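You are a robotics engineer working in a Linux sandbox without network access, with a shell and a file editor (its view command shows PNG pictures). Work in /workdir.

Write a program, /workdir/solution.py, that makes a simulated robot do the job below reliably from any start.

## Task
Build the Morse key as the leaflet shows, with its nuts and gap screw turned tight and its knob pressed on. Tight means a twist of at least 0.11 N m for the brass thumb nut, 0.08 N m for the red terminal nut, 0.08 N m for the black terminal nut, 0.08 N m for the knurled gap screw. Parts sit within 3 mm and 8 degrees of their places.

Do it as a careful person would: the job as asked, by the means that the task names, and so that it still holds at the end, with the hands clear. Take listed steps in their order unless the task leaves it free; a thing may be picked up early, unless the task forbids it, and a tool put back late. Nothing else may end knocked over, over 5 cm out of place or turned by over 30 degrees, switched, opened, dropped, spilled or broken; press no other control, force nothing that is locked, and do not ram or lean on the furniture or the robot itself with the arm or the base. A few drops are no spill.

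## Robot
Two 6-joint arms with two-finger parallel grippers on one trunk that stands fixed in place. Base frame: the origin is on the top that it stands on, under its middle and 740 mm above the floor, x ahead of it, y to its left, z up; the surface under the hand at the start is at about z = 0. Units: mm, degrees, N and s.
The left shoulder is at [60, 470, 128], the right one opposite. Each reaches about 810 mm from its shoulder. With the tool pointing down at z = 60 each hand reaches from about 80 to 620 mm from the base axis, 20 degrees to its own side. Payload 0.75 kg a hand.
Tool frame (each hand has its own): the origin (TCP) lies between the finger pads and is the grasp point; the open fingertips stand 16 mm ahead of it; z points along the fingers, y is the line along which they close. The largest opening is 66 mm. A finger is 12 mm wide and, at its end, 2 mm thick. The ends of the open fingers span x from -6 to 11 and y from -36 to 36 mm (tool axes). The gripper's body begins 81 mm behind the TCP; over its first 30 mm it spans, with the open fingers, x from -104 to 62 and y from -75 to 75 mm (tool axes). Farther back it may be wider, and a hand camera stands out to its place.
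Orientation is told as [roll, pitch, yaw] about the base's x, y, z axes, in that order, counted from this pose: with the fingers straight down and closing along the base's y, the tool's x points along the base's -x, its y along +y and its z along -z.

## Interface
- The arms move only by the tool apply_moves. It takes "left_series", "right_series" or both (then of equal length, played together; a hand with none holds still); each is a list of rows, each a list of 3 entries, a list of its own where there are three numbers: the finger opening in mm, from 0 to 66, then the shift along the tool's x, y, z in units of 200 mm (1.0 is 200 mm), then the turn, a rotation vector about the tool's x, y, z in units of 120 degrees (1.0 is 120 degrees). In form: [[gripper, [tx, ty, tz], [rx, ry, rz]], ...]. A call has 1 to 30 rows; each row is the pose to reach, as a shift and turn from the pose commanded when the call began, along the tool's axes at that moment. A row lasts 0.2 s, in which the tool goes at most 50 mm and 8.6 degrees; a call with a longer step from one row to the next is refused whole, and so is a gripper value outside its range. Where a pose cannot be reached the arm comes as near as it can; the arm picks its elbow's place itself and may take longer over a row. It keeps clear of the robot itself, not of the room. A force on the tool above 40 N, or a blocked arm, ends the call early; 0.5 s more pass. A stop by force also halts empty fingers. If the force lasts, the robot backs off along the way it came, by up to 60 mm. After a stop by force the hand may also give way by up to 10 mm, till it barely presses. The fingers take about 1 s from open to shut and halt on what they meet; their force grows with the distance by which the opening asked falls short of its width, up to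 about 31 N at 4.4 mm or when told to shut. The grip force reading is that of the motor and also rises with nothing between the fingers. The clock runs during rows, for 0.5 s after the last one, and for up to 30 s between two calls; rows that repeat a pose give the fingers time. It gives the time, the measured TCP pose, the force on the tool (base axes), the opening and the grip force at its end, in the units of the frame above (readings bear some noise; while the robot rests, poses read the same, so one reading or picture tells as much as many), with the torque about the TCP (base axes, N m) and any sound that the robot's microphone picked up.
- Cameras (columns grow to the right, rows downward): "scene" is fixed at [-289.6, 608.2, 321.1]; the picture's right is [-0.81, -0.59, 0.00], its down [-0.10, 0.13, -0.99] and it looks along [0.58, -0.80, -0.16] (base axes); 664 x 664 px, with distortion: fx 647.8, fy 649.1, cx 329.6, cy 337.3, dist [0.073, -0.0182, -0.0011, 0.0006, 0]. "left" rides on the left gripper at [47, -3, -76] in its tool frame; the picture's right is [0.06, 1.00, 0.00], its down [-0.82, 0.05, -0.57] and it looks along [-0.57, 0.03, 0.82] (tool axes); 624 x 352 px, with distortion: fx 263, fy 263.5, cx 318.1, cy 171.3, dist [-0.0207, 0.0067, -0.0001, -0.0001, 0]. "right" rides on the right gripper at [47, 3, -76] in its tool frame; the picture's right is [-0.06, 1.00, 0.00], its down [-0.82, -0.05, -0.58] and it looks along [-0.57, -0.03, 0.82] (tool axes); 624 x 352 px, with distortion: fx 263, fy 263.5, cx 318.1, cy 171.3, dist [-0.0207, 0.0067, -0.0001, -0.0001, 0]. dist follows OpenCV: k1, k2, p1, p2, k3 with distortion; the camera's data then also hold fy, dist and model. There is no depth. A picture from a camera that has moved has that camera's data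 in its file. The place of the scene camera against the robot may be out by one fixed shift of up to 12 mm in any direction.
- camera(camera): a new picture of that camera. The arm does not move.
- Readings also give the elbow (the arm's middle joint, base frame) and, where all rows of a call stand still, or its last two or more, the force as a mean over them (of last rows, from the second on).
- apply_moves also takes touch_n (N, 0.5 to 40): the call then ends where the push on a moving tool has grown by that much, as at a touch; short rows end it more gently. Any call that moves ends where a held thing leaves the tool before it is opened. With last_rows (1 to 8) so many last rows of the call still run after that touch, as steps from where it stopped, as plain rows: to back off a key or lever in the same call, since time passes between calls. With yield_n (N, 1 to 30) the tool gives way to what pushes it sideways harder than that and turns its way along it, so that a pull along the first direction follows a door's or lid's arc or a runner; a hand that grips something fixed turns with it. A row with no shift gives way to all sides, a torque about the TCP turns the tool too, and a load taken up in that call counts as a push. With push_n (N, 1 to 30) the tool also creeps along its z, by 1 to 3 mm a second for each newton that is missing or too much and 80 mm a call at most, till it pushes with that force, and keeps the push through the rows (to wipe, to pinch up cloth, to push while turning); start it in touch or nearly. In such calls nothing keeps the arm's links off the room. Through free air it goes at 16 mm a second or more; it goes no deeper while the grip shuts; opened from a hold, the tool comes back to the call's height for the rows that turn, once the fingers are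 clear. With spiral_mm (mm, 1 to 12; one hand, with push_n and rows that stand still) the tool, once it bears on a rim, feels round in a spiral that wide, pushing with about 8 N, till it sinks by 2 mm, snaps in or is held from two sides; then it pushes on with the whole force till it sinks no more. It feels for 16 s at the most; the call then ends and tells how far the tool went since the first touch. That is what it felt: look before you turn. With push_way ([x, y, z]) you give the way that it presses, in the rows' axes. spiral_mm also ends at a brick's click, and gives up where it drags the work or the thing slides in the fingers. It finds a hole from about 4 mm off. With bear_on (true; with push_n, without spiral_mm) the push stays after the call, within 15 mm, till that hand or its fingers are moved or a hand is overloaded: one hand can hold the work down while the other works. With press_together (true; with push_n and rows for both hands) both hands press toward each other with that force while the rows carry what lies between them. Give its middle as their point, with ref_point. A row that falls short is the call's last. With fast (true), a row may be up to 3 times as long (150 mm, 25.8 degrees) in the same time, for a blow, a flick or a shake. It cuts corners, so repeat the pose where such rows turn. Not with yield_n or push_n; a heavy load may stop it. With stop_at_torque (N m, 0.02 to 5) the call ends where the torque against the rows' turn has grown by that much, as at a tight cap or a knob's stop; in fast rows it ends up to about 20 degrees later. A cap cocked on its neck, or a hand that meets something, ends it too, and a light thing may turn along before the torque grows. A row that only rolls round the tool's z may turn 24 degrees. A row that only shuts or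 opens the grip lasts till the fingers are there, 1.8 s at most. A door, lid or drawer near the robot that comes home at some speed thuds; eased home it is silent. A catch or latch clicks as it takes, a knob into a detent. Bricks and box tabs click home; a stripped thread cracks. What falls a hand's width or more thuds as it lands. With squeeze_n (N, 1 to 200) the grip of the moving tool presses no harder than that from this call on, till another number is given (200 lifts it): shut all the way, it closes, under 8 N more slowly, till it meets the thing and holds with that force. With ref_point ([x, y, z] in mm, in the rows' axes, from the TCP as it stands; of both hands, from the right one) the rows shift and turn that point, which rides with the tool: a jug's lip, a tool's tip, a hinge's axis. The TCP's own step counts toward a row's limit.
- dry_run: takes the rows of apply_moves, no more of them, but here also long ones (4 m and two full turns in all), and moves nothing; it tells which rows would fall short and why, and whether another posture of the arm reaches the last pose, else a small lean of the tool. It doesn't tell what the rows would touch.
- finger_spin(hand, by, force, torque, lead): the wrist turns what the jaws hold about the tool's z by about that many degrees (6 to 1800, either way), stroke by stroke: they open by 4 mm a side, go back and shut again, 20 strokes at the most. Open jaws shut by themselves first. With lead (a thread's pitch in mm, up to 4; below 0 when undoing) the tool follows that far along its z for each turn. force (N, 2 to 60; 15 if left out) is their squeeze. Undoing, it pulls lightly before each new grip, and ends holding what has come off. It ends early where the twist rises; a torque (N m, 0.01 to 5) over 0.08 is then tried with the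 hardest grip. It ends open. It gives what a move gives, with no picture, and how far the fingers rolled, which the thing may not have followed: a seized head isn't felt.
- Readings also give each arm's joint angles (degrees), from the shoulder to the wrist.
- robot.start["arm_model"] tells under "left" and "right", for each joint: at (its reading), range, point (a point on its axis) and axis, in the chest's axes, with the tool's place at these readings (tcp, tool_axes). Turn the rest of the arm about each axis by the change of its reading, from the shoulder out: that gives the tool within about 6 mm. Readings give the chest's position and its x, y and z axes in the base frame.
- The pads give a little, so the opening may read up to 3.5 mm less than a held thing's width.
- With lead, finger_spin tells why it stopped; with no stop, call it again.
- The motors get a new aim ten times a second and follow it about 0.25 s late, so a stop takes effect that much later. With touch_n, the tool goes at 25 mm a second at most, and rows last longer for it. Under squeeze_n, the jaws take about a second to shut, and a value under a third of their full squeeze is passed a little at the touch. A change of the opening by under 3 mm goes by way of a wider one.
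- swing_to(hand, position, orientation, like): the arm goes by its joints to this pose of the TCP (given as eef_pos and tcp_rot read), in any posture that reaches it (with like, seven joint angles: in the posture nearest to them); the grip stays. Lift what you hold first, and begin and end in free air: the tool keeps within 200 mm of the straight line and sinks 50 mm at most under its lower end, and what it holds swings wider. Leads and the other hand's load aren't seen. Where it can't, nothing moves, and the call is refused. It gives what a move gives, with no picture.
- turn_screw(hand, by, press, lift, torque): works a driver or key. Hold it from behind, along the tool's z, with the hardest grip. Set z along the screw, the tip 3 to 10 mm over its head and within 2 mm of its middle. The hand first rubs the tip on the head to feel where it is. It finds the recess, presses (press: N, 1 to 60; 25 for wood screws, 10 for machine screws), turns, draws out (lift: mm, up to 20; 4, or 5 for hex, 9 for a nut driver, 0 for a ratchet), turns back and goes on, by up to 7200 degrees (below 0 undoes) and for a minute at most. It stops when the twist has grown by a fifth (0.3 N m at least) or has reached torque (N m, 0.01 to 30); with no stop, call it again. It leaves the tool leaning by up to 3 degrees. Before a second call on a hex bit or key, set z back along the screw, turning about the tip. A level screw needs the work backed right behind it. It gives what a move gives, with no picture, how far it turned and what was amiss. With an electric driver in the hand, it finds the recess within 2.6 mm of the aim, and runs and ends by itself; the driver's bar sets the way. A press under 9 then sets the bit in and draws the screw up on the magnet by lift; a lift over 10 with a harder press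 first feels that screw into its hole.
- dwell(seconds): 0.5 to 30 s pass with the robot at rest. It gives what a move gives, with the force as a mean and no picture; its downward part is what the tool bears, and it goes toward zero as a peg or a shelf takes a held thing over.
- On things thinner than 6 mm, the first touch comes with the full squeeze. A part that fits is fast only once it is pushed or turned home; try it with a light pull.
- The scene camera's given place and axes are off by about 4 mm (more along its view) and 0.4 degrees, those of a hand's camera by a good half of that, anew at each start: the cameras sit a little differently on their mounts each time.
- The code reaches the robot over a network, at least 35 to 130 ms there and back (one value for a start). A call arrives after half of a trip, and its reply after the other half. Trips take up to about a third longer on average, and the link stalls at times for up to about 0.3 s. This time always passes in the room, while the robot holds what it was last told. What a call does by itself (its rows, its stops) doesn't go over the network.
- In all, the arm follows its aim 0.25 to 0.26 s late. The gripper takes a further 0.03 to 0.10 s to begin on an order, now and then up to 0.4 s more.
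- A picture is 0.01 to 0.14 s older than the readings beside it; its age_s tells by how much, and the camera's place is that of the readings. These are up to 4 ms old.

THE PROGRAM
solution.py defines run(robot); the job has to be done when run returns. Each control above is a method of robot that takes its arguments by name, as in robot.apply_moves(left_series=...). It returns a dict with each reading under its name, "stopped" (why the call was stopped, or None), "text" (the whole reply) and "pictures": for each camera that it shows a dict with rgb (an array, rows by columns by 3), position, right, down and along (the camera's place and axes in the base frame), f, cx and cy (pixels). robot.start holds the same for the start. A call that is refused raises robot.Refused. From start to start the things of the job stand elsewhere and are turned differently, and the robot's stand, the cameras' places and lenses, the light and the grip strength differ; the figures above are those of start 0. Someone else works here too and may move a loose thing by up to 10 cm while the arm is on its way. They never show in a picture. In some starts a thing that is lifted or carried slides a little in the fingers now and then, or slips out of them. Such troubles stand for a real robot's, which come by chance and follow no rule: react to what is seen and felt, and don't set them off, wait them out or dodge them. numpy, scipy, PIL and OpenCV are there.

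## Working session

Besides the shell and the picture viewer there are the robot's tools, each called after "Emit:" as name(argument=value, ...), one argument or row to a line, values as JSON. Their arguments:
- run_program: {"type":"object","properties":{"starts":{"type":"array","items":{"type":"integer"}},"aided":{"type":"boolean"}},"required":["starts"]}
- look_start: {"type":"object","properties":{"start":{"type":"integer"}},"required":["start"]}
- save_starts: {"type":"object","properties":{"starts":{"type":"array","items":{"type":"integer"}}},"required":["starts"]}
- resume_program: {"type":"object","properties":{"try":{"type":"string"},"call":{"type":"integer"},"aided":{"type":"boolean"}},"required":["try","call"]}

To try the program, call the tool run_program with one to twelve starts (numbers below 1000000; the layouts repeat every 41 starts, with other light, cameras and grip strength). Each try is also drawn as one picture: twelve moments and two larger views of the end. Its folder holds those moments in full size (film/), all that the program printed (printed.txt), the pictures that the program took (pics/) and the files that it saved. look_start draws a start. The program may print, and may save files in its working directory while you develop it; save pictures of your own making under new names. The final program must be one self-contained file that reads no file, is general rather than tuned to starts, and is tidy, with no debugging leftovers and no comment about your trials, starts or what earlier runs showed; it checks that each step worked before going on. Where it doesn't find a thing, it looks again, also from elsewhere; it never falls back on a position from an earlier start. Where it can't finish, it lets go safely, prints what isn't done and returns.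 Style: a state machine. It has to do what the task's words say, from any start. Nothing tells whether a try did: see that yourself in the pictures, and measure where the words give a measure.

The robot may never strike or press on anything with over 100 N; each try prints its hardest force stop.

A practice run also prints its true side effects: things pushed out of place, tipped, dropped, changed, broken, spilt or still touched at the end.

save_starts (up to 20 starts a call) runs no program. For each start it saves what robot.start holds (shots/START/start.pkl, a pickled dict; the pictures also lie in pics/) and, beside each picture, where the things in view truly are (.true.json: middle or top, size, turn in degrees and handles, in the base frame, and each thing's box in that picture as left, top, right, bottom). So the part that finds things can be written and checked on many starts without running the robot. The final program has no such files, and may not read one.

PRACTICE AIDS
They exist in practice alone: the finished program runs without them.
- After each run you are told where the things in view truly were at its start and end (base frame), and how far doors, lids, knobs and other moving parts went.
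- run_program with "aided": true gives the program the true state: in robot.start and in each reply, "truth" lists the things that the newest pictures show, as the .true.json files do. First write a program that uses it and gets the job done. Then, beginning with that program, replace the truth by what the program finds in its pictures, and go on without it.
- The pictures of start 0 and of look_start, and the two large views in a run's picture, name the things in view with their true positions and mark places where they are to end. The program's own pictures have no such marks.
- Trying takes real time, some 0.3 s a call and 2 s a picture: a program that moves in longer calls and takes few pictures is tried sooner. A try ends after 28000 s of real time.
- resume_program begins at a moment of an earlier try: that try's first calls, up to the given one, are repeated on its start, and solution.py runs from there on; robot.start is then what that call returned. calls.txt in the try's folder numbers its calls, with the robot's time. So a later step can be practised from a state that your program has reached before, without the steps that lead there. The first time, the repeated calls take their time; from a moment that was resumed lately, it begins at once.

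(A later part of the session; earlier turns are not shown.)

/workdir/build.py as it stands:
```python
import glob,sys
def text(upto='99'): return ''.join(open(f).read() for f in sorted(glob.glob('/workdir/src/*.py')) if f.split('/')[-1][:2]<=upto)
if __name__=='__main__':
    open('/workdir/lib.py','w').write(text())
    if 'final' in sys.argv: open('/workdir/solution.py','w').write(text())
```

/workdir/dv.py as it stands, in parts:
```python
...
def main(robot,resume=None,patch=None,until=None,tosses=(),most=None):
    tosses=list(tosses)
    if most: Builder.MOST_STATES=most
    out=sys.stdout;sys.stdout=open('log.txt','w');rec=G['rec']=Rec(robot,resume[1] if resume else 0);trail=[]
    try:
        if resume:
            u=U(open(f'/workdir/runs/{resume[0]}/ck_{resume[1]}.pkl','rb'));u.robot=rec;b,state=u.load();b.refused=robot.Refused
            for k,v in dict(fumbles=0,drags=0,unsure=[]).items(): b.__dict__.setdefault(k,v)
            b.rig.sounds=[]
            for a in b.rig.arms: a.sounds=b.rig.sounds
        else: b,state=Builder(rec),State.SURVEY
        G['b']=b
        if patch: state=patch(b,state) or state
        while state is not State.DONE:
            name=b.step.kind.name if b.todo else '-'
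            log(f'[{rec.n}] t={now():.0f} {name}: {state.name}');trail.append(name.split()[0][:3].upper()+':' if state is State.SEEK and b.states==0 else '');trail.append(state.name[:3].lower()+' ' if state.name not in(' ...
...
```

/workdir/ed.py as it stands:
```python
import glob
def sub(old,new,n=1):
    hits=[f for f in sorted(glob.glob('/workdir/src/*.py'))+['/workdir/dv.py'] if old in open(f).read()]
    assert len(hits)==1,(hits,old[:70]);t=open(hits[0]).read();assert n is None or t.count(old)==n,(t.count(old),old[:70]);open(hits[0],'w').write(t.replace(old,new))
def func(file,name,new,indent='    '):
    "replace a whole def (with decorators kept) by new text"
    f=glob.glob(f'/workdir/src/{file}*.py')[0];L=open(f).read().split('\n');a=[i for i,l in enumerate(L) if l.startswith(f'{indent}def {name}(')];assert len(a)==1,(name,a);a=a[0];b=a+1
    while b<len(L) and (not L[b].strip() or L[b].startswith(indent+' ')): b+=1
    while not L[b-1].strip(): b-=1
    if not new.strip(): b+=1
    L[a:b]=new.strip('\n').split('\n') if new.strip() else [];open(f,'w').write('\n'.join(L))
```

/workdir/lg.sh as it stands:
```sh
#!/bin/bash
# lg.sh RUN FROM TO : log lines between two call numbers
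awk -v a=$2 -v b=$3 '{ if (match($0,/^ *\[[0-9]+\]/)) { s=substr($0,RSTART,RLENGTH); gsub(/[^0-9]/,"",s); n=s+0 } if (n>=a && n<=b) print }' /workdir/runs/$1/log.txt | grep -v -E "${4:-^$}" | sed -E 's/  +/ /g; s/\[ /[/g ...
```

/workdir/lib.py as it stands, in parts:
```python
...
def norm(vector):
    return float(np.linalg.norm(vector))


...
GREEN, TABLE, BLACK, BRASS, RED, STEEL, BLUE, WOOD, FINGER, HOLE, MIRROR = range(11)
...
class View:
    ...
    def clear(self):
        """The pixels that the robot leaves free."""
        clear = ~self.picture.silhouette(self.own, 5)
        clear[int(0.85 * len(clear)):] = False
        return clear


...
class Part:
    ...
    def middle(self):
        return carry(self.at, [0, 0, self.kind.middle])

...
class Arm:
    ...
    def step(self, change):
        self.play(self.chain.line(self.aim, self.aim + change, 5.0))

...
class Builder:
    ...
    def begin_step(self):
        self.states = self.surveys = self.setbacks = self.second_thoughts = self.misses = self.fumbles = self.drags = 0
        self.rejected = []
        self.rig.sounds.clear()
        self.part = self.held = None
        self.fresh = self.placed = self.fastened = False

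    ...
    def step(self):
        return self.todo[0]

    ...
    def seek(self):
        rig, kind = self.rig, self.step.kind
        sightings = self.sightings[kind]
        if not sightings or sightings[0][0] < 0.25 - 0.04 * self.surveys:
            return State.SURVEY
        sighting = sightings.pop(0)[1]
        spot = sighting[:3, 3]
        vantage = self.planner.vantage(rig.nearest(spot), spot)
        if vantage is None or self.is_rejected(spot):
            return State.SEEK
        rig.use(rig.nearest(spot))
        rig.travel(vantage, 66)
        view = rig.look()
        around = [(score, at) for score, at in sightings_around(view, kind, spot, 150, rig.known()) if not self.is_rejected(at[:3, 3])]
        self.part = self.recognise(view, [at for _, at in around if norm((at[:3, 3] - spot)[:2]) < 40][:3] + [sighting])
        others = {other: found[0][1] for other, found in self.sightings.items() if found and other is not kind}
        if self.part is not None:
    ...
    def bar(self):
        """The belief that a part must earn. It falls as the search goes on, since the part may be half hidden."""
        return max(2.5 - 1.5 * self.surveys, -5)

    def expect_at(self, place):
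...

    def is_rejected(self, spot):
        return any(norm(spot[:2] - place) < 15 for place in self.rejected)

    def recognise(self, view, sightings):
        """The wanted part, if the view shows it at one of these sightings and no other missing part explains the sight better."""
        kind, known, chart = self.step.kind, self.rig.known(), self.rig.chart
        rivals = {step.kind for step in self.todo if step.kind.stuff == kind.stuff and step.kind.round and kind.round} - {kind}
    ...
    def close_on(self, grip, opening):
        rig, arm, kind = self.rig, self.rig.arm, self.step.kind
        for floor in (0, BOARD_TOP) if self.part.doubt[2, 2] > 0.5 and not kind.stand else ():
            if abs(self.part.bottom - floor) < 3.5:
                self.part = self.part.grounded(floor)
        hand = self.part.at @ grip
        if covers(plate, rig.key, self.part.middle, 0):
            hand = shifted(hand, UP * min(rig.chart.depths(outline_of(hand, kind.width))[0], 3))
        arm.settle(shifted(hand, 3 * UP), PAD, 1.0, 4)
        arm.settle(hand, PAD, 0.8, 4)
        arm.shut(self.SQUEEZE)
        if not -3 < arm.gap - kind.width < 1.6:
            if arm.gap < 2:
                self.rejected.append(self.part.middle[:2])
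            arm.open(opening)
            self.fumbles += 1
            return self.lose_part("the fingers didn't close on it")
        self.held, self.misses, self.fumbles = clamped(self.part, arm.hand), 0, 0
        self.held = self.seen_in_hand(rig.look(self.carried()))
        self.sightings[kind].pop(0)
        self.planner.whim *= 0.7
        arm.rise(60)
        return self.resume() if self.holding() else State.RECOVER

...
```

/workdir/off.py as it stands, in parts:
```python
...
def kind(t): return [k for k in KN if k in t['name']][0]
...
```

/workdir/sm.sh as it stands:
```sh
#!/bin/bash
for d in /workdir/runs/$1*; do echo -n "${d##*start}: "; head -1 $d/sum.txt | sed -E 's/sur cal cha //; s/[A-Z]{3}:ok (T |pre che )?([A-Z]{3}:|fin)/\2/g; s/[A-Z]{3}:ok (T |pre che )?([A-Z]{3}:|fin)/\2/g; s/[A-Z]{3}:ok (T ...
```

```bash
cd /workdir; export OMP_NUM_THREADS=1 OPENBLAS_NUM_THREADS=1; grep -n -B8 'RES halted' runs/037_start215/log.txt | cut -c1-140 | head -12; python3 - <<'E'
from ed import *
sub('''        """The belief that a part must earn. It falls as the search goes on, since the part may be half hidden."""
        return max(2.5 - 1.5 * self.surveys, -5)
''','''        """The belief that a part must earn. It falls as the search goes on, since the part may be half hidden."""
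        return max(2.5 - 1.5 * self.surveys, -1 if self.step.kind.stuff == STEEL else -5)
''')
func('70','is_rejected','''
    def is_rejected(self, spot):
        """Whether nothing was found there since the last survey, or the fingers have twice shut on nothing there."""
        lately, felt = (sum(norm(spot[:2] - place) < 15 for place in places) for places in (self.rejected, self.felt_empty))
        return lately > 0 or felt > 1
''')
sub('''        self.rejected = []
        self.rig.sounds.clear()''','''        self.rejected, self.felt_empty = [], []
        self.rig.sounds.clear()''')
sub('''            if arm.gap < 2:
                self.rejected.append(self.part.middle[:2])
''','''            if arm.gap < 2 and not kind.stand:
                self.rejected.append(self.part.middle[:2])
                self.felt_empty.append(self.part.middle[:2])
''')
sub("dict(fumbles=0,drags=0,unsure=[])","dict(fumbles=0,drags=0,unsure=[],felt_empty=[])")
E
python3 build.py; printf "import sys;sys.path.insert(0,'/workdir')\nimport dv\ndef run(robot): dv.main(robot)\n" > solution.py; cat src/50_plan.py
```

```text
95-  [651] settle x7 miss [ 0.9 -0.4  3. ] P-5 lead -7 tilt 0.3 r61
96-  [651] bear_down x0 miss [ 0.9 -0.4  1.5] P-5 lead -7 tilt 0.3 r61
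97-  stir 1.4 h 44.8 miss [-1.4  1.3] P-1 lead -8 tilt 0.2
98-  stir 2.0 h 44.6 miss [-1.1  1. ] P-3 lead -8 tilt 0.1
99-  stir 2.6 h 44.0 miss [-1.1 -0.6] P-2 lead -9 tilt 0.5
100-  [661] bear_down x7 miss [-0.9 -2.   2.4] P1 lead -1 tilt 0.9 r63
101-RES 1 (0, -1.5) ok True h 32.0 tilt 1 held [-2.6  0.1 41. ]
102-  push -2 z 82.5 P-6 lead -9 tilt 0.9
103:RES halted stopped in row 5 (right hand): the held thing left the tool; the commanded pose is now the measured one


# ------------------------------------------------------------------ planning

TIP = np.array([0.0, 0.0, 15.6])
PAD = np.array([3.0, 0.0, 12.0])
THUMB = np.array([3.4, 0.0, 15.6])


@lru_cache(maxsize=None)
def hand_points(gap):
    """Points on the fingers and on the gripper's body in the tool's frame, and the clearance that each should keep."""
    levels = np.array([15.6, 11, 6, 0, -8, -16, -26, -42, -60])
    sections = [np.interp(levels, [-60, -26, 15.6], widths) for widths in ([-27, -16.4, -2], [27, 17.9, 9], [6, 3.9, 0], [22, 15, 2])]
    points = [(x, side * (y + gap / 2), z) for z, back, front, inner, outer in zip(levels, *sections)
              for x in np.linspace(back, front, 4) for y in (inner, outer) for side in (-1, 1)]
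    points += [(x, y, -81) for x in (-30, 0, 30, 60) for y in range(-75, 76, 25)]
    points += [(x, y, z) for x, z in ((66, -64), (40, -64), (-60, -100), (-85, -100), (-104, -100)) for y in (-25, 0, 25)]
    points += [(50 * np.cos(a), 50 * np.sin(a), z) for a in np.radians(range(0, 360, 45)) for z in (-160, -220)]
    points = np.array(points, float)
    return points, np.outer(0.5 + 0.1 * (TIP[2] - points[:, 2]), UP)


def outline_of(hand, gap):
    """The points of a hand at this pose, each lowered by its clearance."""
    points, clearance = hand_points(round(gap))
    return carry(hand, points) - clearance


def lean_of(hand):
    return angle_between(hand[:3, 2], -UP)


def grip_on(kind, spin, pitch):
    """The pose of the hand in the frame of a part that it holds; the fingers close across the part's axis."""
    axes = hand_axes(spin, pitch)
    return pose(UP * (kind.tips + TIP[2] - PAD[2] if abs(pitch) < 45 else kind.middle) - axes @ PAD, axes)


def release_gap(kind):
    return kind.width + 13


class Planner:
    """Chooses arms and poses by their cost: lean, stretch, and nearness to other things."""

    def __init__(self, arms, chart):
        self.arms, self.chart = arms, chart
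        self.chance, self.whim = np.random.default_rng(0), 0.0
        self.direct_limit = 20.0

    def vary(self):
        """After a failure, let other ways have their turn."""
        self.whim = min(self.whim + 0.8, 3.0)

    def strain(self, arm, hand, gap, crowded=False):
        """The cost of a pose of the hand and of the way down to it."""
        lean = lean_of(hand)
        if lean > 58:
            return np.inf
        angles = arm.calibration.angles(arm.side, hand)
        elbow, wrist, _, tool = arm.chain.forward(angles)
        room = min(arm.chain.room(angles), arm.chain.room(arm.chain.solve(shifted(tool, 35 * UP))) + 3)
        if room < 0:
            return np.inf
        points, off_trunk = outline_of(hand, gap), np.linalg.norm(np.linspace(elbow, wrist, 5)[:, :2], axis=1).min()
        cost = (lean / 30) ** 2 + (max(0, 10 - room) / 8) ** 2 + 0.3 * arm.chain.wobble(angles) + (max(0, 135 - off_trunk) / 8) ** 2
        cost += self.chart.depths(points).clip(0, 25) @ [0.8, 0.15, 0.03] + (2.5 * self.chart.crowding(points) if crowded else 0)
        return cost + self.whim * self.chance.random()

    def vantage(self, arm, spot):
        """A pose from which the hand's camera has a good view of a spot."""
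        radial = heading(spot - arm.chain.shoulder)
        options = []
        for aside in (0, -35, 35, -70, 70):
            for pitch in range(0, -41, -8):
                back = (20 + 95 * np.tan(np.radians(-pitch))) * turn([0, 0, radial + aside])[:, 0]
                hand = pose(spot + 110 * UP - back, hand_axes(radial + aside, pitch))
                options.append((self.strain(arm, hand, 66) + (aside / 50) ** 2, hand))
        cost, hand = min(options, key=lambda option: option[0])
        return hand if cost < 20 else None

    def seating(self, arm, kind, seat, key, grip):
        """The cost and the turn of the seat with which the arm best puts in a part that it holds by this grip."""
        options = []
        for spin in range(0, 360, kind.period):
            hand = seat @ level_pose((0, 0, 0), spin) @ grip
            facing = (key[:2, 3] - seat[:2, 3]) @ hand[:2, 0] / 100
            options.append((self.strain(arm, hand, release_gap(kind)) + 0.5 * facing, spin))
        cost, spin = min(options)
        return cost + (lean_of(grip) / 22) ** 2, spin

    @staticmethod
    def restings(kind, grip):
        """Ways to let go of a part on a level floor at the origin, as (cost, its pose); laying it down costs more."""
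        tilts = [(0.7 * share ** 2, share * kind.steady) for share in (0, 0.5, 1)]
        tilts += [(10 + (more / 15) ** 2, tilt + more) for tilt in kind.tilts[1:2] for more in (0, 12, 22)]
        for cost, tilt in tilts:
            for side in (-1, 1):
                at = pose(axes=turn(side * tilt * unit(grip[:3, 1] * [1, 1, 0])))
                at[2, 3] = -carry(at, kind.shape.points)[:, 2].min()
                if lean_of(at @ grip) < 56:
                    yield cost + (2.5 if kind.steady else 9), at

    def resting_cost(self, kind, grip):
        return min((cost + (lean_of(at @ grip) / 30) ** 2 + max(0, -outline_of(at @ grip, release_gap(kind))[:, 2].min())
                    for cost, at in self.restings(kind, grip)), default=np.inf)

    def picking(self, part, seat, key):
        """The arm, the grip and the opening that bring a part toward its seat at the least cost."""
        kind, spins = part.kind, range(0, 360, min(part.kind.period, 180))
        least = min(self.seating(arm, kind, seat, key, grip_on(kind, 0, pitch))[0] for arm in self.arms for pitch in (0, -12, -24))
        best = (np.inf, None, None, None)
        for pitch in sorted(range(-180, 180, 6), key=lambda pitch: abs(abs(pitch) - part.tilt)):
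            grips = [grip for grip in (grip_on(kind, spin, pitch) for spin in spins) if lean_of(part.at @ grip) < 46]
            for arm in self.arms if grips else ():
                later = min(least, 20) + self.resting_cost(kind, grips[0])
                direct = self.seating(arm, kind, seat, key, grips[0])[0] if kind.round else 0
                for grip in grips:
                    onward = min(later, direct if kind.round else self.seating(arm, kind, seat, key, grip)[0])
                    for margin, penalty in ((17, 0), (10, 0.6)):
                        if onward + penalty + (lean_of(part.at @ grip) / 30) ** 2 < best[0]:
                            cost = onward + penalty + self.strain(arm, part.at @ grip, kind.width + margin, crowded=True)
                            best = min(best, (cost, arm, grip, kind.width + margin), key=lambda plan: plan[0])
        self.direct_limit = min(least, 20)
        return best[1:]

    def dragging(self, part):
        """The arm, the pose of its shut fingers on a part, and the way along which they best draw it into the open."""
        points, spot = carry(part.at, part.kind.shape.points), np.append(part.middle[:2], part.top)

        def hindrance(way):
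            cost = sum(self.chart.depths(points + share * way + UP) @ [1, 0.3, 0.3] for share in (0.25, 0.5, 0.75, 1))
            return cost + 10 * self.chart.crowding(points + 1.5 * way) + self.whim * self.chance.random()

        way = min((35 * turn([0, 0, yaw])[:, 0] for yaw in range(0, 360, 20)), key=hindrance)
        hands = [pose(spot - axes @ THUMB, axes) for yaw in range(0, 360, 30) for axes in (hand_axes(yaw), hand_axes(yaw, -20))]
        cost, arm, hand = min(((self.strain(arm, hand, 0) + self.strain(arm, shifted(hand, way), 0), arm, hand)
                               for arm in self.arms for hand in hands), key=lambda plan: plan[0])
        return (arm, hand, way) if cost < 60 else (None, None, None)

    def worth_seating(self, arm, kind, seat, key, grip):
        """Whether a held part is better put in at once than set down and taken anew."""
        return self.seating(arm, kind, seat, key, grip)[0] < self.direct_limit + self.resting_cost(kind, grip) + 1

    def free_spots(self, count=6):
        """Level, bare places that both arms reach, as (cost, place)."""
        chart = self.chart
        cost = 6 * morphed(np.maximum(chart.clutter, chart.reliefs[0] > chart.floor), cv2.MORPH_DILATE, 34)
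        cost += 6 * (np.abs(chart.inside) < 26) + 0.5 * (chart.inside < 0) + ((170 - np.linalg.norm(chart.places, axis=2)).clip(0) / 25) ** 2
        for arm in self.arms:
            cost += ((np.linalg.norm(chart.places - arm.chain.shoulder[:2], axis=2) - 520).clip(0) / 35) ** 2
        for _ in range(count):
            cell = np.unravel_index(cost.argmin(), cost.shape)
            yield float(cost[cell]), np.append(chart.places[cell], chart.floor[cell])
            cost[np.linalg.norm(chart.places - chart.places[cell], axis=2) < 35] = np.inf

    def setting_down(self, arm, kind, grip):
        """The pose at which a held part is best let go."""
        restings = list(self.restings(kind, grip)) or [(0, inv(grip) @ pose(axes=DOWN))]
        options = [(far + cost, level_pose(spot, yaw) @ at) for far, spot in self.free_spots() for cost, at in restings for yaw in range(0, 360, 30)]
        return min(options, key=lambda option: option[0] + self.strain(arm, option[1] @ grip, kind.width + 17, crowded=True))[1]
```

Emit:
run_program(
  starts=[246,247,249,259,260,264,272,283],
  aided=true,
)

```text
start 246: the program ran to its end; ended at 1581 s after 1042 calls; force stops 0; side effects: none; picture: runs/038_start246/film.png
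truly, at the start (base frame, mm): coil spring middle [353.0, 84.0, 16.0], turned -118.0 degrees; key lever middle [484.0, -64.0, 32.0], turned -90.0 degrees; bearing bridge middle [419.0, 126.0, 22.0], turned -90.0 degrees; finger disc middle [444.0, -239.0, 21.0], turned -90.0 degrees; brass thumb nut middle [200.0, -172.0, 9.0], turned 78.0 degrees; brass thumb nut middle [128.0, -58.0, 7.0], turned 174.0 degrees; knurled gap screw middle [397.0, -237.0, 25.0], turned -43.0 degrees; key knob middle [518.0, -260.0, 23.0], turned -104.0 degrees; red terminal nut middle [549.0, -126.0, 9.0], turned -91.0 degrees; black terminal nut middle [267.0, -15.0, 18.0], turned -167.0 degrees; key base middle [349.0, -60.0, 43.0], turned -90.0 degrees; green work board middle [374.0, -64.0, 14.0], turned -90.0 degrees; morse key leaflet middle [664.0, -70.0, 133.0], turned -89.0 degrees; green t-shirt middle [328.0, -518.0, 42.0]; orange t-shirt middle [278.0, 398.0, 51.0]
truly, at the end (base frame, mm): key lever middle [349.0, -69.0, 58.0], turned -91.0 degrees; bearing bridge middle [349.0, -44.0, 60.0], turned 0.0 degrees; finger disc middle [348.0, -130.0, 57.0], turned 161.0 degrees; brass thumb nut middle [321.0, -44.0, 70.0], turned -66.0 degrees; brass thumb nut middle [377.0, -44.0, 70.0], turned 123.0 degrees; knurled gap screw middle [350.0, -8.0, 55.0], turned -119.0 degrees; key knob middle [348.0, -130.0, 73.0], turned 118.0 degrees; red terminal nut middle [317.0, 24.0, 46.0], turned -53.0 degrees; black terminal nut middle [381.0, 24.0, 46.0], turned 159.0 degrees; orange t-shirt middle [278.0, 398.0, 51.0]; green t-shirt middle [328.0, -518.0, 42.0]; folded blue t-shirt middle [583.0, 387.0, 29.0], turned -89.0 degrees; folded blue t-shirt middle [588.0, 393.0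, 10.0], turned -91.0 degrees; key base middle [349.0, -60.0, 43.0], turned -90.0 degrees; green work board middle [375.0, -64.0, 14.0], turned -90.0 degrees
left 0

start 247: the program ran to its end; ended at 2996 s after 1718 calls; force stops 0; side effects: none; picture: runs/038_start247/film.png
truly, at the start (base frame, mm): contact stud middle [192.0, 5.0, 7.0], turned 95.0 degrees; coil spring middle [268.0, 46.0, 16.0], turned -117.0 degrees; key lever middle [484.0, -64.0, 32.0], turned -90.0 degrees; bearing bridge middle [419.0, 126.0, 22.0], turned -90.0 degrees; finger disc middle [444.0, -239.0, 21.0], turned -90.0 degrees; brass thumb nut middle [495.0, 37.0, 16.0], turned 80.0 degrees; brass thumb nut middle [195.0, 41.0, 7.0], turned -128.0 degrees; knurled gap screw middle [219.0, -134.0, 25.0], turned -110.0 degrees; key knob middle [156.0, -143.0, 14.0], turned -180.0 degrees; red terminal nut middle [443.0, -287.0, 18.0], turned -7.0 degrees; black terminal nut middle [417.0, -338.0, 18.0], turned 102.0 degrees; key base middle [349.0, -60.0, 43.0], turned -90.0 degrees; green work board middle [374.0, -64.0, 14.0], turned -90.0 degrees; green t-shirt middle [328.0, -518.0, 42.0]; morse key leaflet middle [657.0, -89.0, 133.0], turned -89.0 degrees; orange t-shirt middle [278.0, 398.0, 51.0]
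truly, at the end (base frame, mm): contact stud middle [349.0, -115.0, 38.0], turned 165.0 degrees; coil spring middle [349.0, -83.0, 38.0], turned -84.0 degrees; key lever middle [349.0, -68.0, 47.0], turned -89.0 degrees; bearing bridge middle [349.0, -43.0, 65.0], turned -178.0 degrees; finger disc middle [444.0, -239.0, 21.0], turned -90.0 degrees; brass thumb nut middle [321.0, -44.0, 72.0], turned 160.0 degrees; brass thumb nut middle [375.0, -43.0, 80.0], turned 69.0 degrees; knurled gap screw middle [219.0, -134.0, 25.0], turned -110.0 degrees; key knob middle [156.0, -143.0, 14.0], turned -180.0 degrees; red terminal nut middle [443.0, -287.0, 18.0], turned -7.0 degrees; black terminal nut middle [417.0, -338.0, 18.0], turned 102.0 degrees; orange t-shirt middle [278.0, 398.0, 51.0]; green t-shirt middle [328.0, -518.0, 42.0]; key base middle [349.0, -59.0, 43.0], turned -89.0 degrees; green work board middle [374.0, -64.0, 14.0], turned -90.0 degrees; morse key leaflet middle [657.0, -89.0, 133.0], turned -89.0 degrees
left 6

start 249: the program ran to its end; ended at 1513 s after 1008 calls; force stops 0; side effects: none; picture: runs/038_start249/film.png
truly, at the start (base frame, mm): contact stud middle [419.0, 44.0, 16.0], turned -164.0 degrees; coil spring middle [369.0, 161.0, 16.0], turned 97.0 degrees; key lever middle [484.0, -64.0, 32.0], turned -90.0 degrees; bearing bridge middle [419.0, 126.0, 22.0], turned -90.0 degrees; finger disc middle [444.0, -239.0, 21.0], turned -90.0 degrees; brass thumb nut middle [200.0, -40.0, 7.0], turned 34.0 degrees; brass thumb nut middle [547.0, 112.0, 9.0], turned -90.0 degrees; knurled gap screw middle [200.0, -269.0, 16.0], turned 172.0 degrees; key knob middle [250.0, -106.0, 23.0], turned 44.0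 degrees; red terminal nut middle [118.0, -51.0, 9.0], turned -29.0 degrees; black terminal nut middle [432.0, -159.0, 18.0], turned 121.0 degrees; key base middle [349.0, -60.0, 43.0], turned -90.0 degrees; green work board middle [374.0, -64.0, 14.0], turned -90.0 degrees; orange t-shirt middle [278.0, 398.0, 51.0]; morse key leaflet middle [663.0, -31.0, 133.0], turned -90.0 degrees; green t-shirt middle [329.0, -518.0, 42.0]
truly, at the end (base frame, mm): key lever middle [350.0, -69.0, 58.0], turned -90.0 degrees; bearing bridge middle [349.0, -44.0, 60.0], turned -1.0 degrees; finger disc middle [350.0, -130.0, 57.0], turned 135.0 degrees; brass thumb nut middle [378.0, -44.0, 70.0], turned 18.0 degrees; brass thumb nut middle [322.0, -44.0, 70.0], turned 94.0 degrees; knurled gap screw middle [350.0, -8.0, 55.0], turned -27.0 degrees; key knob middle [350.0, -131.0, 73.0], turned 131.0 degrees; red terminal nut middle [318.0, 24.0, 46.0], turned 16.0 degrees; black terminal nut middle [382.0, 24.0, 46.0], turned -175.0 degrees; orange t-shirt middle [278.0, 398.0, 51.0]; green t-shirt middle [329.0, -518.0, 42.0]; folded blue t-shirt middle [582.0, 387.0, 29.0], turned -89.0 degrees; key base middle [350.0, -60.0, 43.0], turned -90.0 degrees; green work board middle [374.0, -64.0, 14.0], turned -90.0 degrees
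left 0

start 259: the program ran to its end; ended at 1645 s after 1041 calls; force stops 0; side effects: none; picture: runs/038_start259/film.png
truly, at the start (base frame, mm): contact stud middle [548.0, -70.0, 6.0], turned -62.0 degrees; coil spring middle [393.0, 190.0, 16.0], turned 38.0 degrees; key lever middle [484.0, -64.0, 32.0], turned -90.0 degrees; bearing bridge middle [419.0, 126.0, 22.0], turned -90.0 degrees; finger disc middle [444.0, -239.0, 21.0], turned -90.0 degrees; brass thumb nut middle [436.0, 200.0, 16.0], turned -88.0 degrees; brass thumb nut middle [478.0, 92.0, 16.0], turned 83.0 degrees; knurled gap screw middle [446.0, -319.0, 25.0], turned 7.0 degrees; red terminal nut middle [395.0, -333.0, 18.0], turned -176.0 degrees; black terminal nut middle [419.0, -106.0, 18.0], turned 116.0 degrees; key base middle [349.0, -60.0, 43.0], turned -90.0 degrees; green work board middle [374.0, -64.0, 14.0], turned -90.0 degrees; green t-shirt middle [329.0, -518.0, 42.0]; morse key leaflet middle [668.0, -38.0, 133.0], turned -91.0 degrees; orange t-shirt middle [278.0, 398.0, 51.0]; folded blue t-shirt middle [582.0, 387.0, 29.0], turned -89.0 degrees
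truly, at the end (base frame, mm): key lever middle [350.0, -69.0, 58.0], turned -91.0 degrees; bearing bridge middle [350.0, -45.0, 60.0], turned 0.0 degrees; finger disc middle [349.0, -130.0, 57.0], turned 164.0 degrees; brass thumb nut middle [322.0, -44.0, 70.0], turned -108.0 degrees; brass thumb nut middle [378.0, -44.0, 70.0], turned 77.0 degrees; knurled gap screw middle [351.0, -8.0, 55.0], turned 177.0 degrees; key knob middle [349.0, -130.0, 73.0], turned -16.0 degrees; red terminal nut middle [318.0, 24.0, 46.0], turned 90.0 degrees; black terminal nut middle [382.0, 24.0, 46.0], turned 8.0 degrees; orange t-shirt middle [278.0, 398.0, 51.0]; green t-shirt middle [329.0, -518.0, 42.0]; folded blue t-shirt middle [582.0, 387.0, 29.0], turned -89.0 degrees; folded blue t-shirt middle [588.0, 394.0, 10.0], turned -91.0 degrees; key base middle [350.0, -60.0, 43.0], turned -90.0 degrees; green work board middle [375.0, -64.0, 14.0], turned -90.0 degrees
left 0

start 260: the program ran to its end; ended at 1553 s after 1009 calls; force stops 0; side effects: none; picture: runs/038_start260/film.png
truly, at the start (base frame, mm): contact stud middle [485.0, 184.0, 16.0], turned -12.0 degrees; coil spring middle [507.0, 90.0, 16.0], turned 143.0 degrees; key lever middle [484.0, -64.0, 32.0], turned -90.0 degrees; bearing bridge middle [419.0, 126.0, 22.0], turned -90.0 degrees; finger disc middle [444.0, -239.0, 21.0], turned -90.0 degrees; brass thumb nut middle [270.0, 238.0, 9.0], turned 6.0 degrees; brass thumb nut middle [390.0, 213.0, 16.0], turned 144.0 degrees; knurled gap screw middle [198.0, -267.0, 16.0], turned -94.0 degrees; key knob middle [135.0, 17.0, 14.0], turned -140.0 degrees; red terminal nut middle [124.0, -99.0, 9.0], turned 81.0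 degrees; black terminal nut middle [274.0, -81.0, 18.0], turned 69.0 degrees; key base middle [349.0, -60.0, 43.0], turned -90.0 degrees; green work board middle [374.0, -64.0, 14.0], turned -90.0 degrees; orange t-shirt middle [278.0, 398.0, 51.0]; morse key leaflet middle [652.0, 12.0, 133.0], turned -91.0 degrees; green t-shirt middle [328.0, -518.0, 42.0]
truly, at the end (base frame, mm): key lever middle [350.0, -69.0, 58.0], turned -90.0 degrees; bearing bridge middle [350.0, -43.0, 60.0], turned 1.0 degrees; finger disc middle [350.0, -129.0, 57.0], turned 165.0 degrees; brass thumb nut middle [377.0, -43.0, 70.0], turned -167.0 degrees; brass thumb nut middle [321.0, -44.0, 70.0], turned -139.0 degrees; knurled gap screw middle [350.0, -8.0, 55.0], turned -46.0 degrees; key knob middle [350.0, -130.0, 73.0], turned 69.0 degrees; red terminal nut middle [317.0, 24.0, 46.0], turned 84.0 degrees; black terminal nut middle [381.0, 25.0, 46.0], turned 105.0 degrees; orange t-shirt middle [278.0, 398.0, 51.0]; green t-shirt middle [328.0, -518.0, 42.0]; folded blue t-shirt middle [583.0, 387.0, 29.0], turned -89.0 degrees; folded blue t-shirt middle [588.0, 393.0, 10.0], turned -91.0 degrees; key base middle [349.0, -59.0, 43.0], turned -90.0 degrees; green work board middle [374.0, -64.0, 14.0], turned -90.0 degrees; grey caddy middle [319.0, 688.0, 21.0], turned -90.0 degrees
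left 0

start 264: the program ran to its end; ended at 2401 s after 1270 calls; force stops 0; side effects: none; picture: runs/038_start264/film.png
truly, at the start (base frame, mm): contact stud middle [512.0, 155.0, 16.0], turned 142.0 degrees; coil spring middle [418.0, -134.0, 16.0], turned 161.0 degrees; key lever middle [484.0, -64.0, 32.0], turned -90.0 degrees; bearing bridge middle [419.0, 126.0, 22.0], turned -90.0 degrees; finger disc middle [444.0, -239.0, 21.0], turned -90.0 degrees; brass thumb nut middle [259.0, 97.0, 16.0], turned 165.0 degrees; brass thumb nut middle [492.0, 112.0, 16.0], turned 171.0 degrees; knurled gap screw middle [266.0, -175.0, 25.0], turned 23.0 degrees; key knob middle [407.0, -433.0, 12.0], turned 0.0 degrees; red terminal nut middle [193.0, -224.0, 8.0], turned 80.0 degrees; black terminal nut middle [345.0, -326.0, 18.0], turned 35.0 degrees; grey caddy middle [319.0, 688.0, 21.0], turned -90.0 degrees; orange t-shirt middle [278.0, 398.0, 51.0]; key base middle [349.0, -60.0, 43.0], turned -90.0 degrees; green work board middle [374.0, -64.0, 14.0], turned -90.0 degrees; white divider middle [524.0, 928.0, 39.0], turned -90.0 degrees
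truly, at the end (base frame, mm): contact stud middle [368.0, -101.0, 38.0], turned -29.0 degrees; coil spring middle [368.0, -69.0, 38.0], turned -112.0 degrees; key lever middle [370.0, -54.0, 58.0], turned -90.0 degrees; bearing bridge middle [370.0, -28.0, 60.0], turned 0.0 degrees; finger disc middle [445.0, -237.0, 21.0], turned -90.0 degrees; brass thumb nut middle [341.0, -28.0, 70.0], turned -166.0 degrees; brass thumb nut middle [397.0, -29.0, 70.0], turned 132.0 degrees; knurled gap screw middle [369.0, 7.0, 57.0], turned 108.0 degrees; key knob middle [407.0, -433.0, 12.0], turned 0.0 degrees; red terminal nut middle [190.0, -218.0, 8.0], turned 85.0 degrees; black terminal nut middle [346.0, -325.0, 18.0], turned 35.0 degrees; orange t-shirt middle [278.0, 398.0, 51.0]; green t-shirt middle [329.0, -518.0, 42.0]; folded blue t-shirt middle [582.0, 387.0, 29.0], turned -89.0 degrees; folded blue t-shirt middle [588.0, 394.0, 10.0], turned -91.0 degrees; green work board middle [375.0, -62.0, 14.0], turned -90.0 degrees
left 5

start 272: the program ran to its end; ended at 1666 s after 1124 calls; force stops 0; side effects: none; picture: runs/038_start272/film.png
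truly, at the start (base frame, mm): contact stud middle [367.0, 106.0, 16.0], turned 77.0 degrees; coil spring middle [338.0, 157.0, 16.0], turned -164.0 degrees; key lever middle [484.0, -64.0, 32.0], turned -90.0 degrees; bearing bridge middle [419.0, 126.0, 22.0], turned -90.0 degrees; finger disc middle [444.0, -239.0, 21.0], turned -90.0 degrees; brass thumb nut middle [244.0, 183.0, 16.0], turned -139.0 degrees; brass thumb nut middle [171.0, 113.0, 7.0], turned -108.0 degrees; knurled gap screw middle [183.0, 20.0, 16.0], turned -43.0 degrees; key knob middle [169.0, -333.0, 13.0], turned 1.0 degrees; red terminal nut middle [234.0, -9.0, 18.0], turned -148.0 degrees; black terminal nut middle [525.0, -251.0, 18.0], turned -158.0 degrees; key base middle [349.0, -60.0, 43.0], turned -90.0 degrees; green work board middle [374.0, -64.0, 14.0], turned -90.0 degrees; morse key leaflet middle [652.0, -31.0, 133.0], turned -90.0 degrees; green t-shirt middle [328.0, -518.0, 42.0]; orange t-shirt middle [278.0, 398.0, 51.0]
truly, at the end (base frame, mm): key lever middle [348.0, -67.0, 58.0], turned -90.0 degrees; bearing bridge middle [349.0, -42.0, 60.0], turned 1.0 degrees; finger disc middle [348.0, -128.0, 57.0], turned 135.0 degrees; brass thumb nut middle [320.0, -43.0, 70.0], turned -61.0 degrees; brass thumb nut middle [376.0, -42.0, 70.0], turned -174.0 degrees; knurled gap screw middle [349.0, -6.0, 55.0], turned -21.0 degrees; key knob middle [348.0, -128.0, 73.0], turned -2.0 degrees; red terminal nut middle [315.0, 25.0, 46.0], turned 85.0 degrees; black terminal nut middle [379.0, 26.0, 46.0], turned -172.0 degrees; orange t-shirt middle [278.0, 398.0, 51.0]; green t-shirt middle [328.0, -518.0, 42.0]; folded blue t-shirt middle [583.0, 387.0, 29.0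], turned -89.0 degrees; folded blue t-shirt middle [588.0, 393.0, 10.0], turned -91.0 degrees; key base middle [348.0, -58.0, 43.0], turned -89.0 degrees; green work board middle [375.0, -64.0, 14.0], turned -90.0 degrees; grey caddy middle [319.0, 688.0, 21.0], turned -90.0 degrees
left 0

start 283: the program ran to its end; ended at 1377 s after 922 calls; force stops 0; side effects: none; picture: runs/038_start283/film.png
truly, at the start (base frame, mm): contact stud middle [452.0, 187.0, 16.0], turned -158.0 degrees; coil spring middle [198.0, 193.0, 7.0], turned 65.0 degrees; key lever middle [484.0, -64.0, 32.0], turned -90.0 degrees; bearing bridge middle [419.0, 126.0, 22.0], turned -90.0 degrees; finger disc middle [444.0, -239.0, 21.0], turned -90.0 degrees; brass thumb nut middle [272.0, -23.0, 16.0], turned 17.0 degrees; brass thumb nut middle [343.0, 235.0, 9.0], turned 52.0 degrees; knurled gap screw middle [200.0, -228.0, 16.0], turned 144.0 degrees; key knob middle [272.0, -102.0, 23.0], turned 19.0 degrees; red terminal nut middle [292.0, -307.0, 18.0], turned 69.0 degrees; black terminal nut middle [229.0, -57.0, 18.0], turned -110.0 degrees; key base middle [349.0, -60.0, 43.0], turned -90.0 degrees; green work board middle [374.0, -64.0, 14.0], turned -90.0 degrees; orange t-shirt middle [278.0, 398.0, 51.0]; morse key leaflet middle [658.0, -17.0, 133.0], turned -90.0 degrees; folded blue t-shirt middle [583.0, 387.0, 29.0], turned -89.0 degrees
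truly, at the end (base frame, mm): contact stud middle [350.0, -116.0, 38.0], turned -36.0 degrees; key lever middle [349.0, -70.0, 58.0], turned -91.0 degrees; bearing bridge middle [349.0, -44.0, 60.0], turned -179.0 degrees; finger disc middle [348.0, -131.0, 57.0], turned 157.0 degrees; brass thumb nut middle [321.0, -45.0, 70.0], turned 119.0 degrees; brass thumb nut middle [377.0, -44.0, 70.0], turned -99.0 degrees; knurled gap screw middle [350.0, -9.0, 55.0], turned 172.0 degrees; key knob middle [348.0, -131.0, 73.0], turned 45.0 degrees; red terminal nut middle [317.0, 23.0, 46.0], turned -21.0 degrees; black terminal nut middle [381.0, 24.0, 46.0], turned -126.0 degrees; orange t-shirt middle [278.0, 398.0, 51.0]; green t-shirt middle [328.0, -518.0, 42.0]; folded blue t-shirt middle [583.0, 387.0, 29.0], turned -89.0 degrees; folded blue t-shirt middle [588.0, 393.0, 10.0], turned -91.0 degrees; key base middle [349.0, -61.0, 43.0], turned -90.0 degrees; green work board middle [374.0, -64.0, 14.0], turned -90.0 degrees
left 0
```

```bash
cd /workdir; W=600 ./sm.sh 038; cat tr.py | head -20
```

```text
246: ok BRA:see gra set ok T BRA:see gra set see gra set ok T RED:see gra set see gra set ok T fin  t=1581 cpu=96 left 0
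247: ok CON:see gra set see gra see see gra dra see gra see see see see see see see sur cha see see see see see gra gra see see see see see sur cha see see see see see see see see see see gra dra see see see gra see see see sur cha see gra see see see see see see see sur cha see gra dra see gra gra set ok LEV:see gra gra dra see gra dra see see gra dra see see gra dra see gra dra see see gra dra see gra dra see gra dra see gra set ok BRA:ok T T tig see see sur cha see see see see see sur cha see see see sur cha see see see see see see see sur cha see see see see gra see gra see see sur cha see see 
  117:it is gone|120:NP|123:DRAG|157:the fingers didn't close on it|160:NP|162:NP|164:NP|166:NP|168:NP|200:NP|202:NP|204:NP|206:NP|226:the fingers didn't close on it|230:NP|232:NP|264:NP|266:NP|268:NP|270:NP|272:NP|274:NP|276:NP|278:DRAG|280:it is gone|283:NP|285:NP|301:the fingers didn't close on it|304:NP|307:NP|309:NP|357:the fingers didn't close on it|361:NP|363:NP|365:NP|367:NP|370:NP|372:NP|405:DRAG|494:DRAG|525:DRAG|556:NP|558:DRAG|580:DRAG|608:DRAG|638:DRAG|667:DRAG|701:DRAG|1005:NBF|1022:NBF|1039:NBF|1043:NP|1045:NP|1077:NP|1079:NP|1081:NP|1083:NP|1115:NP|1117:NP|1149:NP|1151:NP|1154:
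249: ok BRA:see gra gra set see gra set ok T BRA:see gra set see gra set see gra gra ins che T fin  t=1513 cpu=94 left 0
259: see gra see ok CON:see see see see see see sur cha see see see see see see see gra gra set see gra set see gra set see gra set ok BLA:ok T fin  t=1645 cpu=124 left 0
  48:it is gone|51:NP|93:NP|95:NP|97:NP|99:NP|101:NP|103:NP|135:NP|137:NP|139:NP|141:NP|143:NP
260: ok CON:see gra set ok BRA:see sur cha see gra see gra gra set see gra set ok T fin  t=1553 cpu=101 left 0
  341:NP|377:it is gone
264: ok CON:see gra set ok BRA:see gra set see gra set ok T GAP:ok T gra rec see see gra gra see see gra gra gra gra gra see gra gra see see sur cha see gra dra see gra see gra gra gra gra see see see gra gra gra see gra gra gra gra gra see see gra dra see see gra gra gra gra see gra see see see see sur cha see see see see see see see gra gra gra gra gra see see see sur cha see gra dra see see see see see sur cha see see gra gra gra see see gra rec see gra dra see gra see see see see sur cha see see gra gra gra gra see see gra dra see see see see see see gra gra gra see gra gra see gra gra see sur 
  594:NBF|601:it didn't stay in its place|613:stopped in row 6 (left han|614:it has left the fingers|619:NP|638:the fingers didn't close on it|661:it is gone|677:the fingers didn't close on it|681:NP|714:DRAG|744:it is gone|773:the fingers didn't close on it|787:it is gone|818:the fingers didn't close on it|821:no arm can get at it there|840:it is gone|859:the fingers didn't close on it|863:NP|866:NP|868:NP|901:NP|904:NP|907:NP|910:NP|913:NP|915:NP|951:the fingers didn't close on it|954:NP|986:DRAG|988:it is gone|992:NP|995:NP|997:NP|1043:it is gone|1058:stopped in row 3 (right ha|1063:DRAG|10
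272: ok CON:see gra set ok KNO:see sur cha see see see sur cha see see gra set see gra set ok pre che BLA:see sur cha ok T fin  t=1666 cpu=111 left 0
  671:NP|703:NP|705:NP|737:NP|845:NP
283: ok CON:see gra set ok BRI:see gra gra rec ok KNO:see gra see ok pre che fin  t=1377 cpu=83 left 0
  186:stopped in row 8 (left han|187:it has left the fingers|626:it is gone|629:NP
"tr.py run name: where a thing truly was, whenever it changed"
import pickle,sys
L=pickle.load(open(f'/workdir/runs/{sys.argv[1]}/log.pkl','rb'));last=None;a,b=(int(v) for v in (sys.argv[3:5] or (0,9999)))
for n,(nm,k,r) in enumerate(L):
    T=r.get('truth')
    if T and a<=n<=b:
        T=T['things'] if isinstance(T,dict) else T
        s=[(t['centre'],t.get('tilt'),t.get('yaw')) for t in T if sys.argv[2] in t['name'] and 'leaflet' not in t['name'].replace(sys.argv[2],'')]
        if s and (last is None or len(s)!=len(last) or any(max(abs(x-y) for x,y in zip(p[0],q[0]))>int(__import__('os').environ.get('D',1)) or abs((p[1] or 0)-(q[1] or 0))>5 for p,q in zip(s,last))): print(f'{n}(prev {seen if last else 0})',str(s).replace('.0',''));last=s
        if s: seen=n
```

```bash
cd /workdir; W=170 N=75 ./lg.sh 038_start247 80 160 'base q|settle|bear_down'; python3 tr.py 038_start247 stud 0 500 | cut -c1-100; python3 tr.py 038_start247 'key lever' 0 800 | cut -c1-100
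```

```text
[80] t=119 coil spring: CHECK
 [81] seen s15 q0.70 c [356.9 -87.7 37.1] tilt 3 key [23.2 0.5 21.3] true [349, -84, 38] z0 31.0 tilt 0 yaw -85.0
 [81] seen s13 q0.72 c [357. -87.3 36.2] tilt 4 key [22.6 0.6 20.4] true [349, -84, 38] z0 31.0 tilt 0 yaw -85.0
[81] t=119 coil spring: NEXT
coil spring: done
[81] t=119 contact stud: SEEK
 [84] identify contact stud s4 c [199.7 1.4 6.3] tilt 180 head 105 true [192, 5, 7] z0 0.0 tilt 180 yaw 95.0
 [84] identify gap screw s3 c [192.5 7.8 7. ] tilt 73 head -25 true [219, -134, 25] z0 9.0 tilt 0 yaw -110.0
[84] t=127 contact stud: GRASP
 plan right yaw -135 lean 42 grip 138 open 29 cost 2.4 joints [85. 22. 115. -73. 27. -77.] 0.5s
 [88] seen s10 q0.38 c [199.6 1.3 6. ] tilt 180 true [192, 5, 7] z0 0.0 tilt 180 yaw 95.0
 [90] seen s7 q0.36 c [199.2 1.5 5.6] tilt 179 true [192, 5, 7] z0 0.0 tilt 180 yaw 95.0
 [99] shut gap 11.8
 [100] seen s7 q0.35 c [198.4 3.2 5.5] tilt 179 true [191, 6, 6] z0 0.0 tilt 180 yaw 96.0
 [100] seen s22 q0.66 c [198.2 3.4 2.6] tilt 174 true [191, 6, 6] z0 0.0 tilt 180 yaw 96.0
[101] t=157 contact stud: SET_DOWN
 set down at [268. 12. 17.7] tilt 102 lean 29 cost 1.0 [77. 32. 87. -32. 52. 79.]
 push -2 z 28.6 P2 lead 1 tilt 0.8
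[112] t=176 contact stud: SEEK
 [115] identify contact stud s4 c [268. 9.3 15.6] tilt 90 head 9 true [260, 15, 16] z0 7.0 tilt 90 yaw -75.0
 [115] identify gap screw s0 c [276.3 15.8 17.8] tilt 90 head -155 true [219, -134, 25] z0 9.0 tilt 0 yaw -110.0
[115] t=183 contact stud: GRASP
 plan left yaw 9 lean 24 grip 66 open 29 cost 0.8 joints [-57. 44. 65. -20. 86. -64.] 0.3s
 [117] seen s-5 q0.00 c [268. 9.3 15.6] tilt 90 true [281, -41, 16] z0 9.0 tilt 90 yaw -50.0
contact stud: it is gone
[118] t=192 contact stud: SEEK
 [120] identify contact stud s-10 c [267.1 10.1 15.5] tilt 180 head -82 true [295, -64, 15] z0 7.0 tilt 90 yaw 134.0
contact stud: not at the place where it was seen
[120] t=196 contact stud: SEEK
 [123] identify contact stud s3 c [300.6 -68.2 15.4] tilt 90 head 57 true [295, -64, 15] z0 7.0 tilt 90 yaw 134.0
 [123] identify gap screw s3 c [308.6 -65.2 17.5] tilt 90 head -147 true [219, -134, 25] z0 9.0 tilt 0 yaw -110.0
 [123] identify contact stud s6 c [300.6 -72.9 15.6] tilt 90 head -144 true [295, -64, 15] z0 7.0 tilt 90 yaw 134.0
 [123] identify gap screw s4 c [308.6 -66.2 17.8] tilt 90 head -149 true [219, -134, 25] z0 9.0 tilt 0 yaw -110.0
[123] t=203 contact stud: GRASP
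 plan right yaw 52 lean 41 grip 60 open 29 cost 17.0 joints [76. 28. 101. -50. 57. 62.] 0.6s
[123] t=203 contact stud: DRAG
 DRAG right yaw -90 lean 0 way [-32.9 -12. 0. ] top [301. -72.6 22.1]
 [125] seen s9 q0.16 c [300.9 -72.3 14.8] tilt 90 true [295, -64, 15] z0 7.0 tilt 90 yaw 134.0
 [126] shut gap 0.0
 push -2 z 27.9 P-2 lead 2 tilt 8.7
[147] t=237 contact stud: SEEK
 [149] identify contact stud s5 c [298.3 -66. 15.4] tilt 90 head 58 true [291, -61, 15] z0 9.0 tilt 90 yaw 49.0
 [149] identify gap screw s5 c [304.9 -59.3 17.5] tilt 90 head -113 true [219, -134, 25] z0 9.0 tilt 0 yaw -110.0
[149] t=243 contact stud: GRASP
 plan right yaw 58 lean 45 grip 90 open 29 cost 12.9 joints [77. 40. 80. -42. 81. 33.] 0.6s
 [151] seen s9 q0.14 c [298.5 -65.4 14.8] tilt 90 true [291, -61, 15] z0 9.0 tilt 90 yaw 49.0
 [153] seen s14 q0.18 c [298.3 -65.3 14.6] tilt 90 true [291, -61, 15] z0 9.0 tilt 90 yaw 49.0
 [156] shut gap 0.0
contact stud: the fingers didn't close on it
[158] t=260 contact stud: SEEK
[158] t=260 contact stud: SEEK
[158] t=260 contact stud: SEEK
 [160] identify contact stud s1 c [229.3 -22.3 15.5] tilt 0 head -0 true [295, -67, 16] z0 7.0 tilt 90 yaw 150.0
 [160] identify contact stud s-1 c [229.1 -53.6 15.6] tilt 0 head -0 true [295, -67, 16] z0 7.0 tilt 90 yaw 150.0
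 [160] identify contact stud s7 c [228.7 -36.3 15.5] tilt 90 head 178 true [295, -67, 16] z0 7.0 tilt 90 yaw 150.0
 [160] identify gap screw s11 c [230. -48.1 17.6] tilt 90 head 87 true [219, -134, 25] z0 9.0 tilt 0 yaw -110.0
 [160] identify contact stud s1 c [229.2 -22.4 15.6] tilt 0 head -0 true [295, -67, 16] z0 7.0 tilt 90 yaw 150.0
contact stud: not at the place where it was seen
[160] t=263 contact stud: SEEK
0(prev 0) [([192, 5, 7], 180, 95)]
101(prev 100) [([193, 2, 63], 179, 95)]
102(prev 101) [([257, 15, 127], 107, -81)]
103(prev 102) [([261, 17, 41], 108, -89)]
104(prev 103) [([261, 17, 31], 108, -89)]
105(prev 104) [([261, 16, 27], 108, -89)]
106(prev 105) [([262, 16, 22], 108, -89)]
107(prev 106) [([261, 15, 19], 108, -89)]
108(prev 107) [([262, 15, 17], 107, -89)]
111(prev 110) [([260, 15, 16], 90, -75)]
116(prev 115) [([269, -19, 16], 90, 132)]
117(prev 116) [([281, -41, 16], 90, -50)]
118(prev 117) [([295, -64, 15], 90, 134)]
136(prev 135) [([294, -64, 16], 84, 121)]
137(prev 136) [([291, -62, 15], 90, 49)]
154(prev 153) [([293, -63, 16], 90, 143)]
156(prev 155) [([293, -66, 15], 90, 150)]
157(prev 156) [([295, -67, 16], 90, 150)]
349(prev 348) [([294, -69, 15], 90, 150)]
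350(prev 349) [([291, -68, 15], 90, 148)]
352(prev 351) [([294, -69, 15], 90, 148)]
356(prev 355) [([293, -85, 16], 0, 133)]
419(prev 418) [([286, -81, 18], 48, 118)]
420(prev 419) [([281, -81, 15], 90, 77)]
448(prev 447) [([281, -80, 72], 90, 75)]
449(prev 448) [([272, 9, 77], 18, -59)]
450(prev 449) [([265, 7, 43], 20, -61)]
451(prev 450) [([264, 9, 30], 20, -61)]
452(prev 451) [([263, 8, 27], 20, -62)]
454(prev 453) [([263, 8, 22], 20, -62)]
455(prev 454) [([262, 9, 17], 20, -62)]
458(prev 457) [([260, 9, 16], 0, -60)]
473(prev 472) [([259, 8, 73], 0, -60)]
474(prev 473) [([345, -108, 117], 1, 149)]
475(prev 474) [([351, -117, 65], 1, 165)]
477(prev 476) [([351, -117, 54], 1, 165)]
478(prev 477) [([350, -117, 50], 1, 165)]
480(prev 479) [([350, -117, 46], 1, 165)]
481(prev 480) [([349, -117, 44], 1, 165)]
483(prev 482) [([349, -117, 40], 1, 165)]
484(prev 483) [([349, -117, 38], 1, 165)]
0(prev 0) [([484, -64, 32], 0, -90)]
294(prev 293) [([479, -62, 33], 26, -91)]
297(prev 296) [([476, -62, 33], 39, -91)]
299(prev 298) [([474, -62, 28], 76, -96)]
509(prev 508) [([476, -61, 28], 76, -96)]
514(prev 513) [([472, -60, 26], 91, -96)]
537(prev 536) [([474, -60, 27], 85, -96)]
540(prev 539) [([472, -60, 26], 91, -95)]
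542(prev 541) [([474, -58, 28], 81, -97)]
546(prev 545) [([477, -58, 28], 76, -98)]
572(prev 571) [([470, -55, 25], 101, -95)]
573(prev 572) [([469, -54, 24], 110, -93)]
574(prev 573) [([471, -55, 25], 107, -90)]
575(prev 574) [([474, -55, 27], 108, -86)]
576(prev 575) [([476, -56, 25], 108, -82)]
594(prev 593) [([477, -56, 25], 101, -83)]
597(prev 596) [([477, -55, 27], 99, -84)]
598(prev 597) [([478, -52, 27], 90, -78)]
601(prev 600) [([480, -52, 28], 87, -76)]
602(prev 601) [([481, -48, 37], 90, -70)]
604(prev 603) [([484, -52, 26], 90, -66)]
606(prev 605) [([483, -54, 23], 93, -66)]
631(prev 630) [([483, -52, 26], 91, -65)]
632(prev 631) [([481, -48, 35], 90, -66)]
633(prev 632) [([477, -48, 37], 92, -71)]
634(prev 633) [([476, -53, 27], 91, -72)]
657(prev 656) [([479, -52, 27], 91, -65)]
658(prev 657) [([484, -49, 28], 89, -54)]
659(prev 658) [([481, -41, 25], 94, -33)]
684(prev 683) [([482, -39, 25], 90, -39)]
685(prev 684) [([481, -35, 25], 91, -40)]
686(prev 685) [([480, -33, 24], 97, -40)]
687(prev 686) [([480, -31, 25], 90, -41)]
691(prev 690) [([481, -29, 26], 85, -40)]
693(prev 692) [([480, -24, 28], 76, -38)]
694(prev 693) [([481, -22, 29], 72, -36)]
695(prev 694) [([481, -20, 30], 63, -39)]
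714(prev 713) [([481, -19, 31], 57, -39)]
715(prev 714) [([480, -24, 25], 93, -35)]
718(prev 717) [([479, -25, 24], 107, -34)]
719(prev 718) [([480, -34, 22], 103, -28)]
722(prev 721) [([474, -41, 16], 158, -24)]
742(prev 741) [([475, -38, 16], 158, -22)]
744(prev 743) [([470, -32, 55], 160, -23)]
745(prev 744) [([320, -6, 105], 162, -178)]
746(prev 745) [([264, 10, 31], 178, -89)]
747(prev 746) [([264, 9, 19], 177, -89)]
748(prev 747) [([263, 8, 16], 174, -89)]
767(prev 766) [([263, 7, 73], 173, -89)]
768(prev 767) [([350, -73, 73], 176, -90)]
770(prev 769) [([349, -71, 60], 176, -90)]
771(prev 770) [([348, -71, 56], 176, -90)]
773(prev 772) [([348, -69, 54], 176, -90)]
775(prev 774) [([348, -68, 52], 174, -90)]
778(prev 777) [([347, -70, 51], 171, -90)]
784(prev 783) [([348, -69, 48], 172, -90)]
786(prev 785) [([350, -70, 47], 178, -90)]
```

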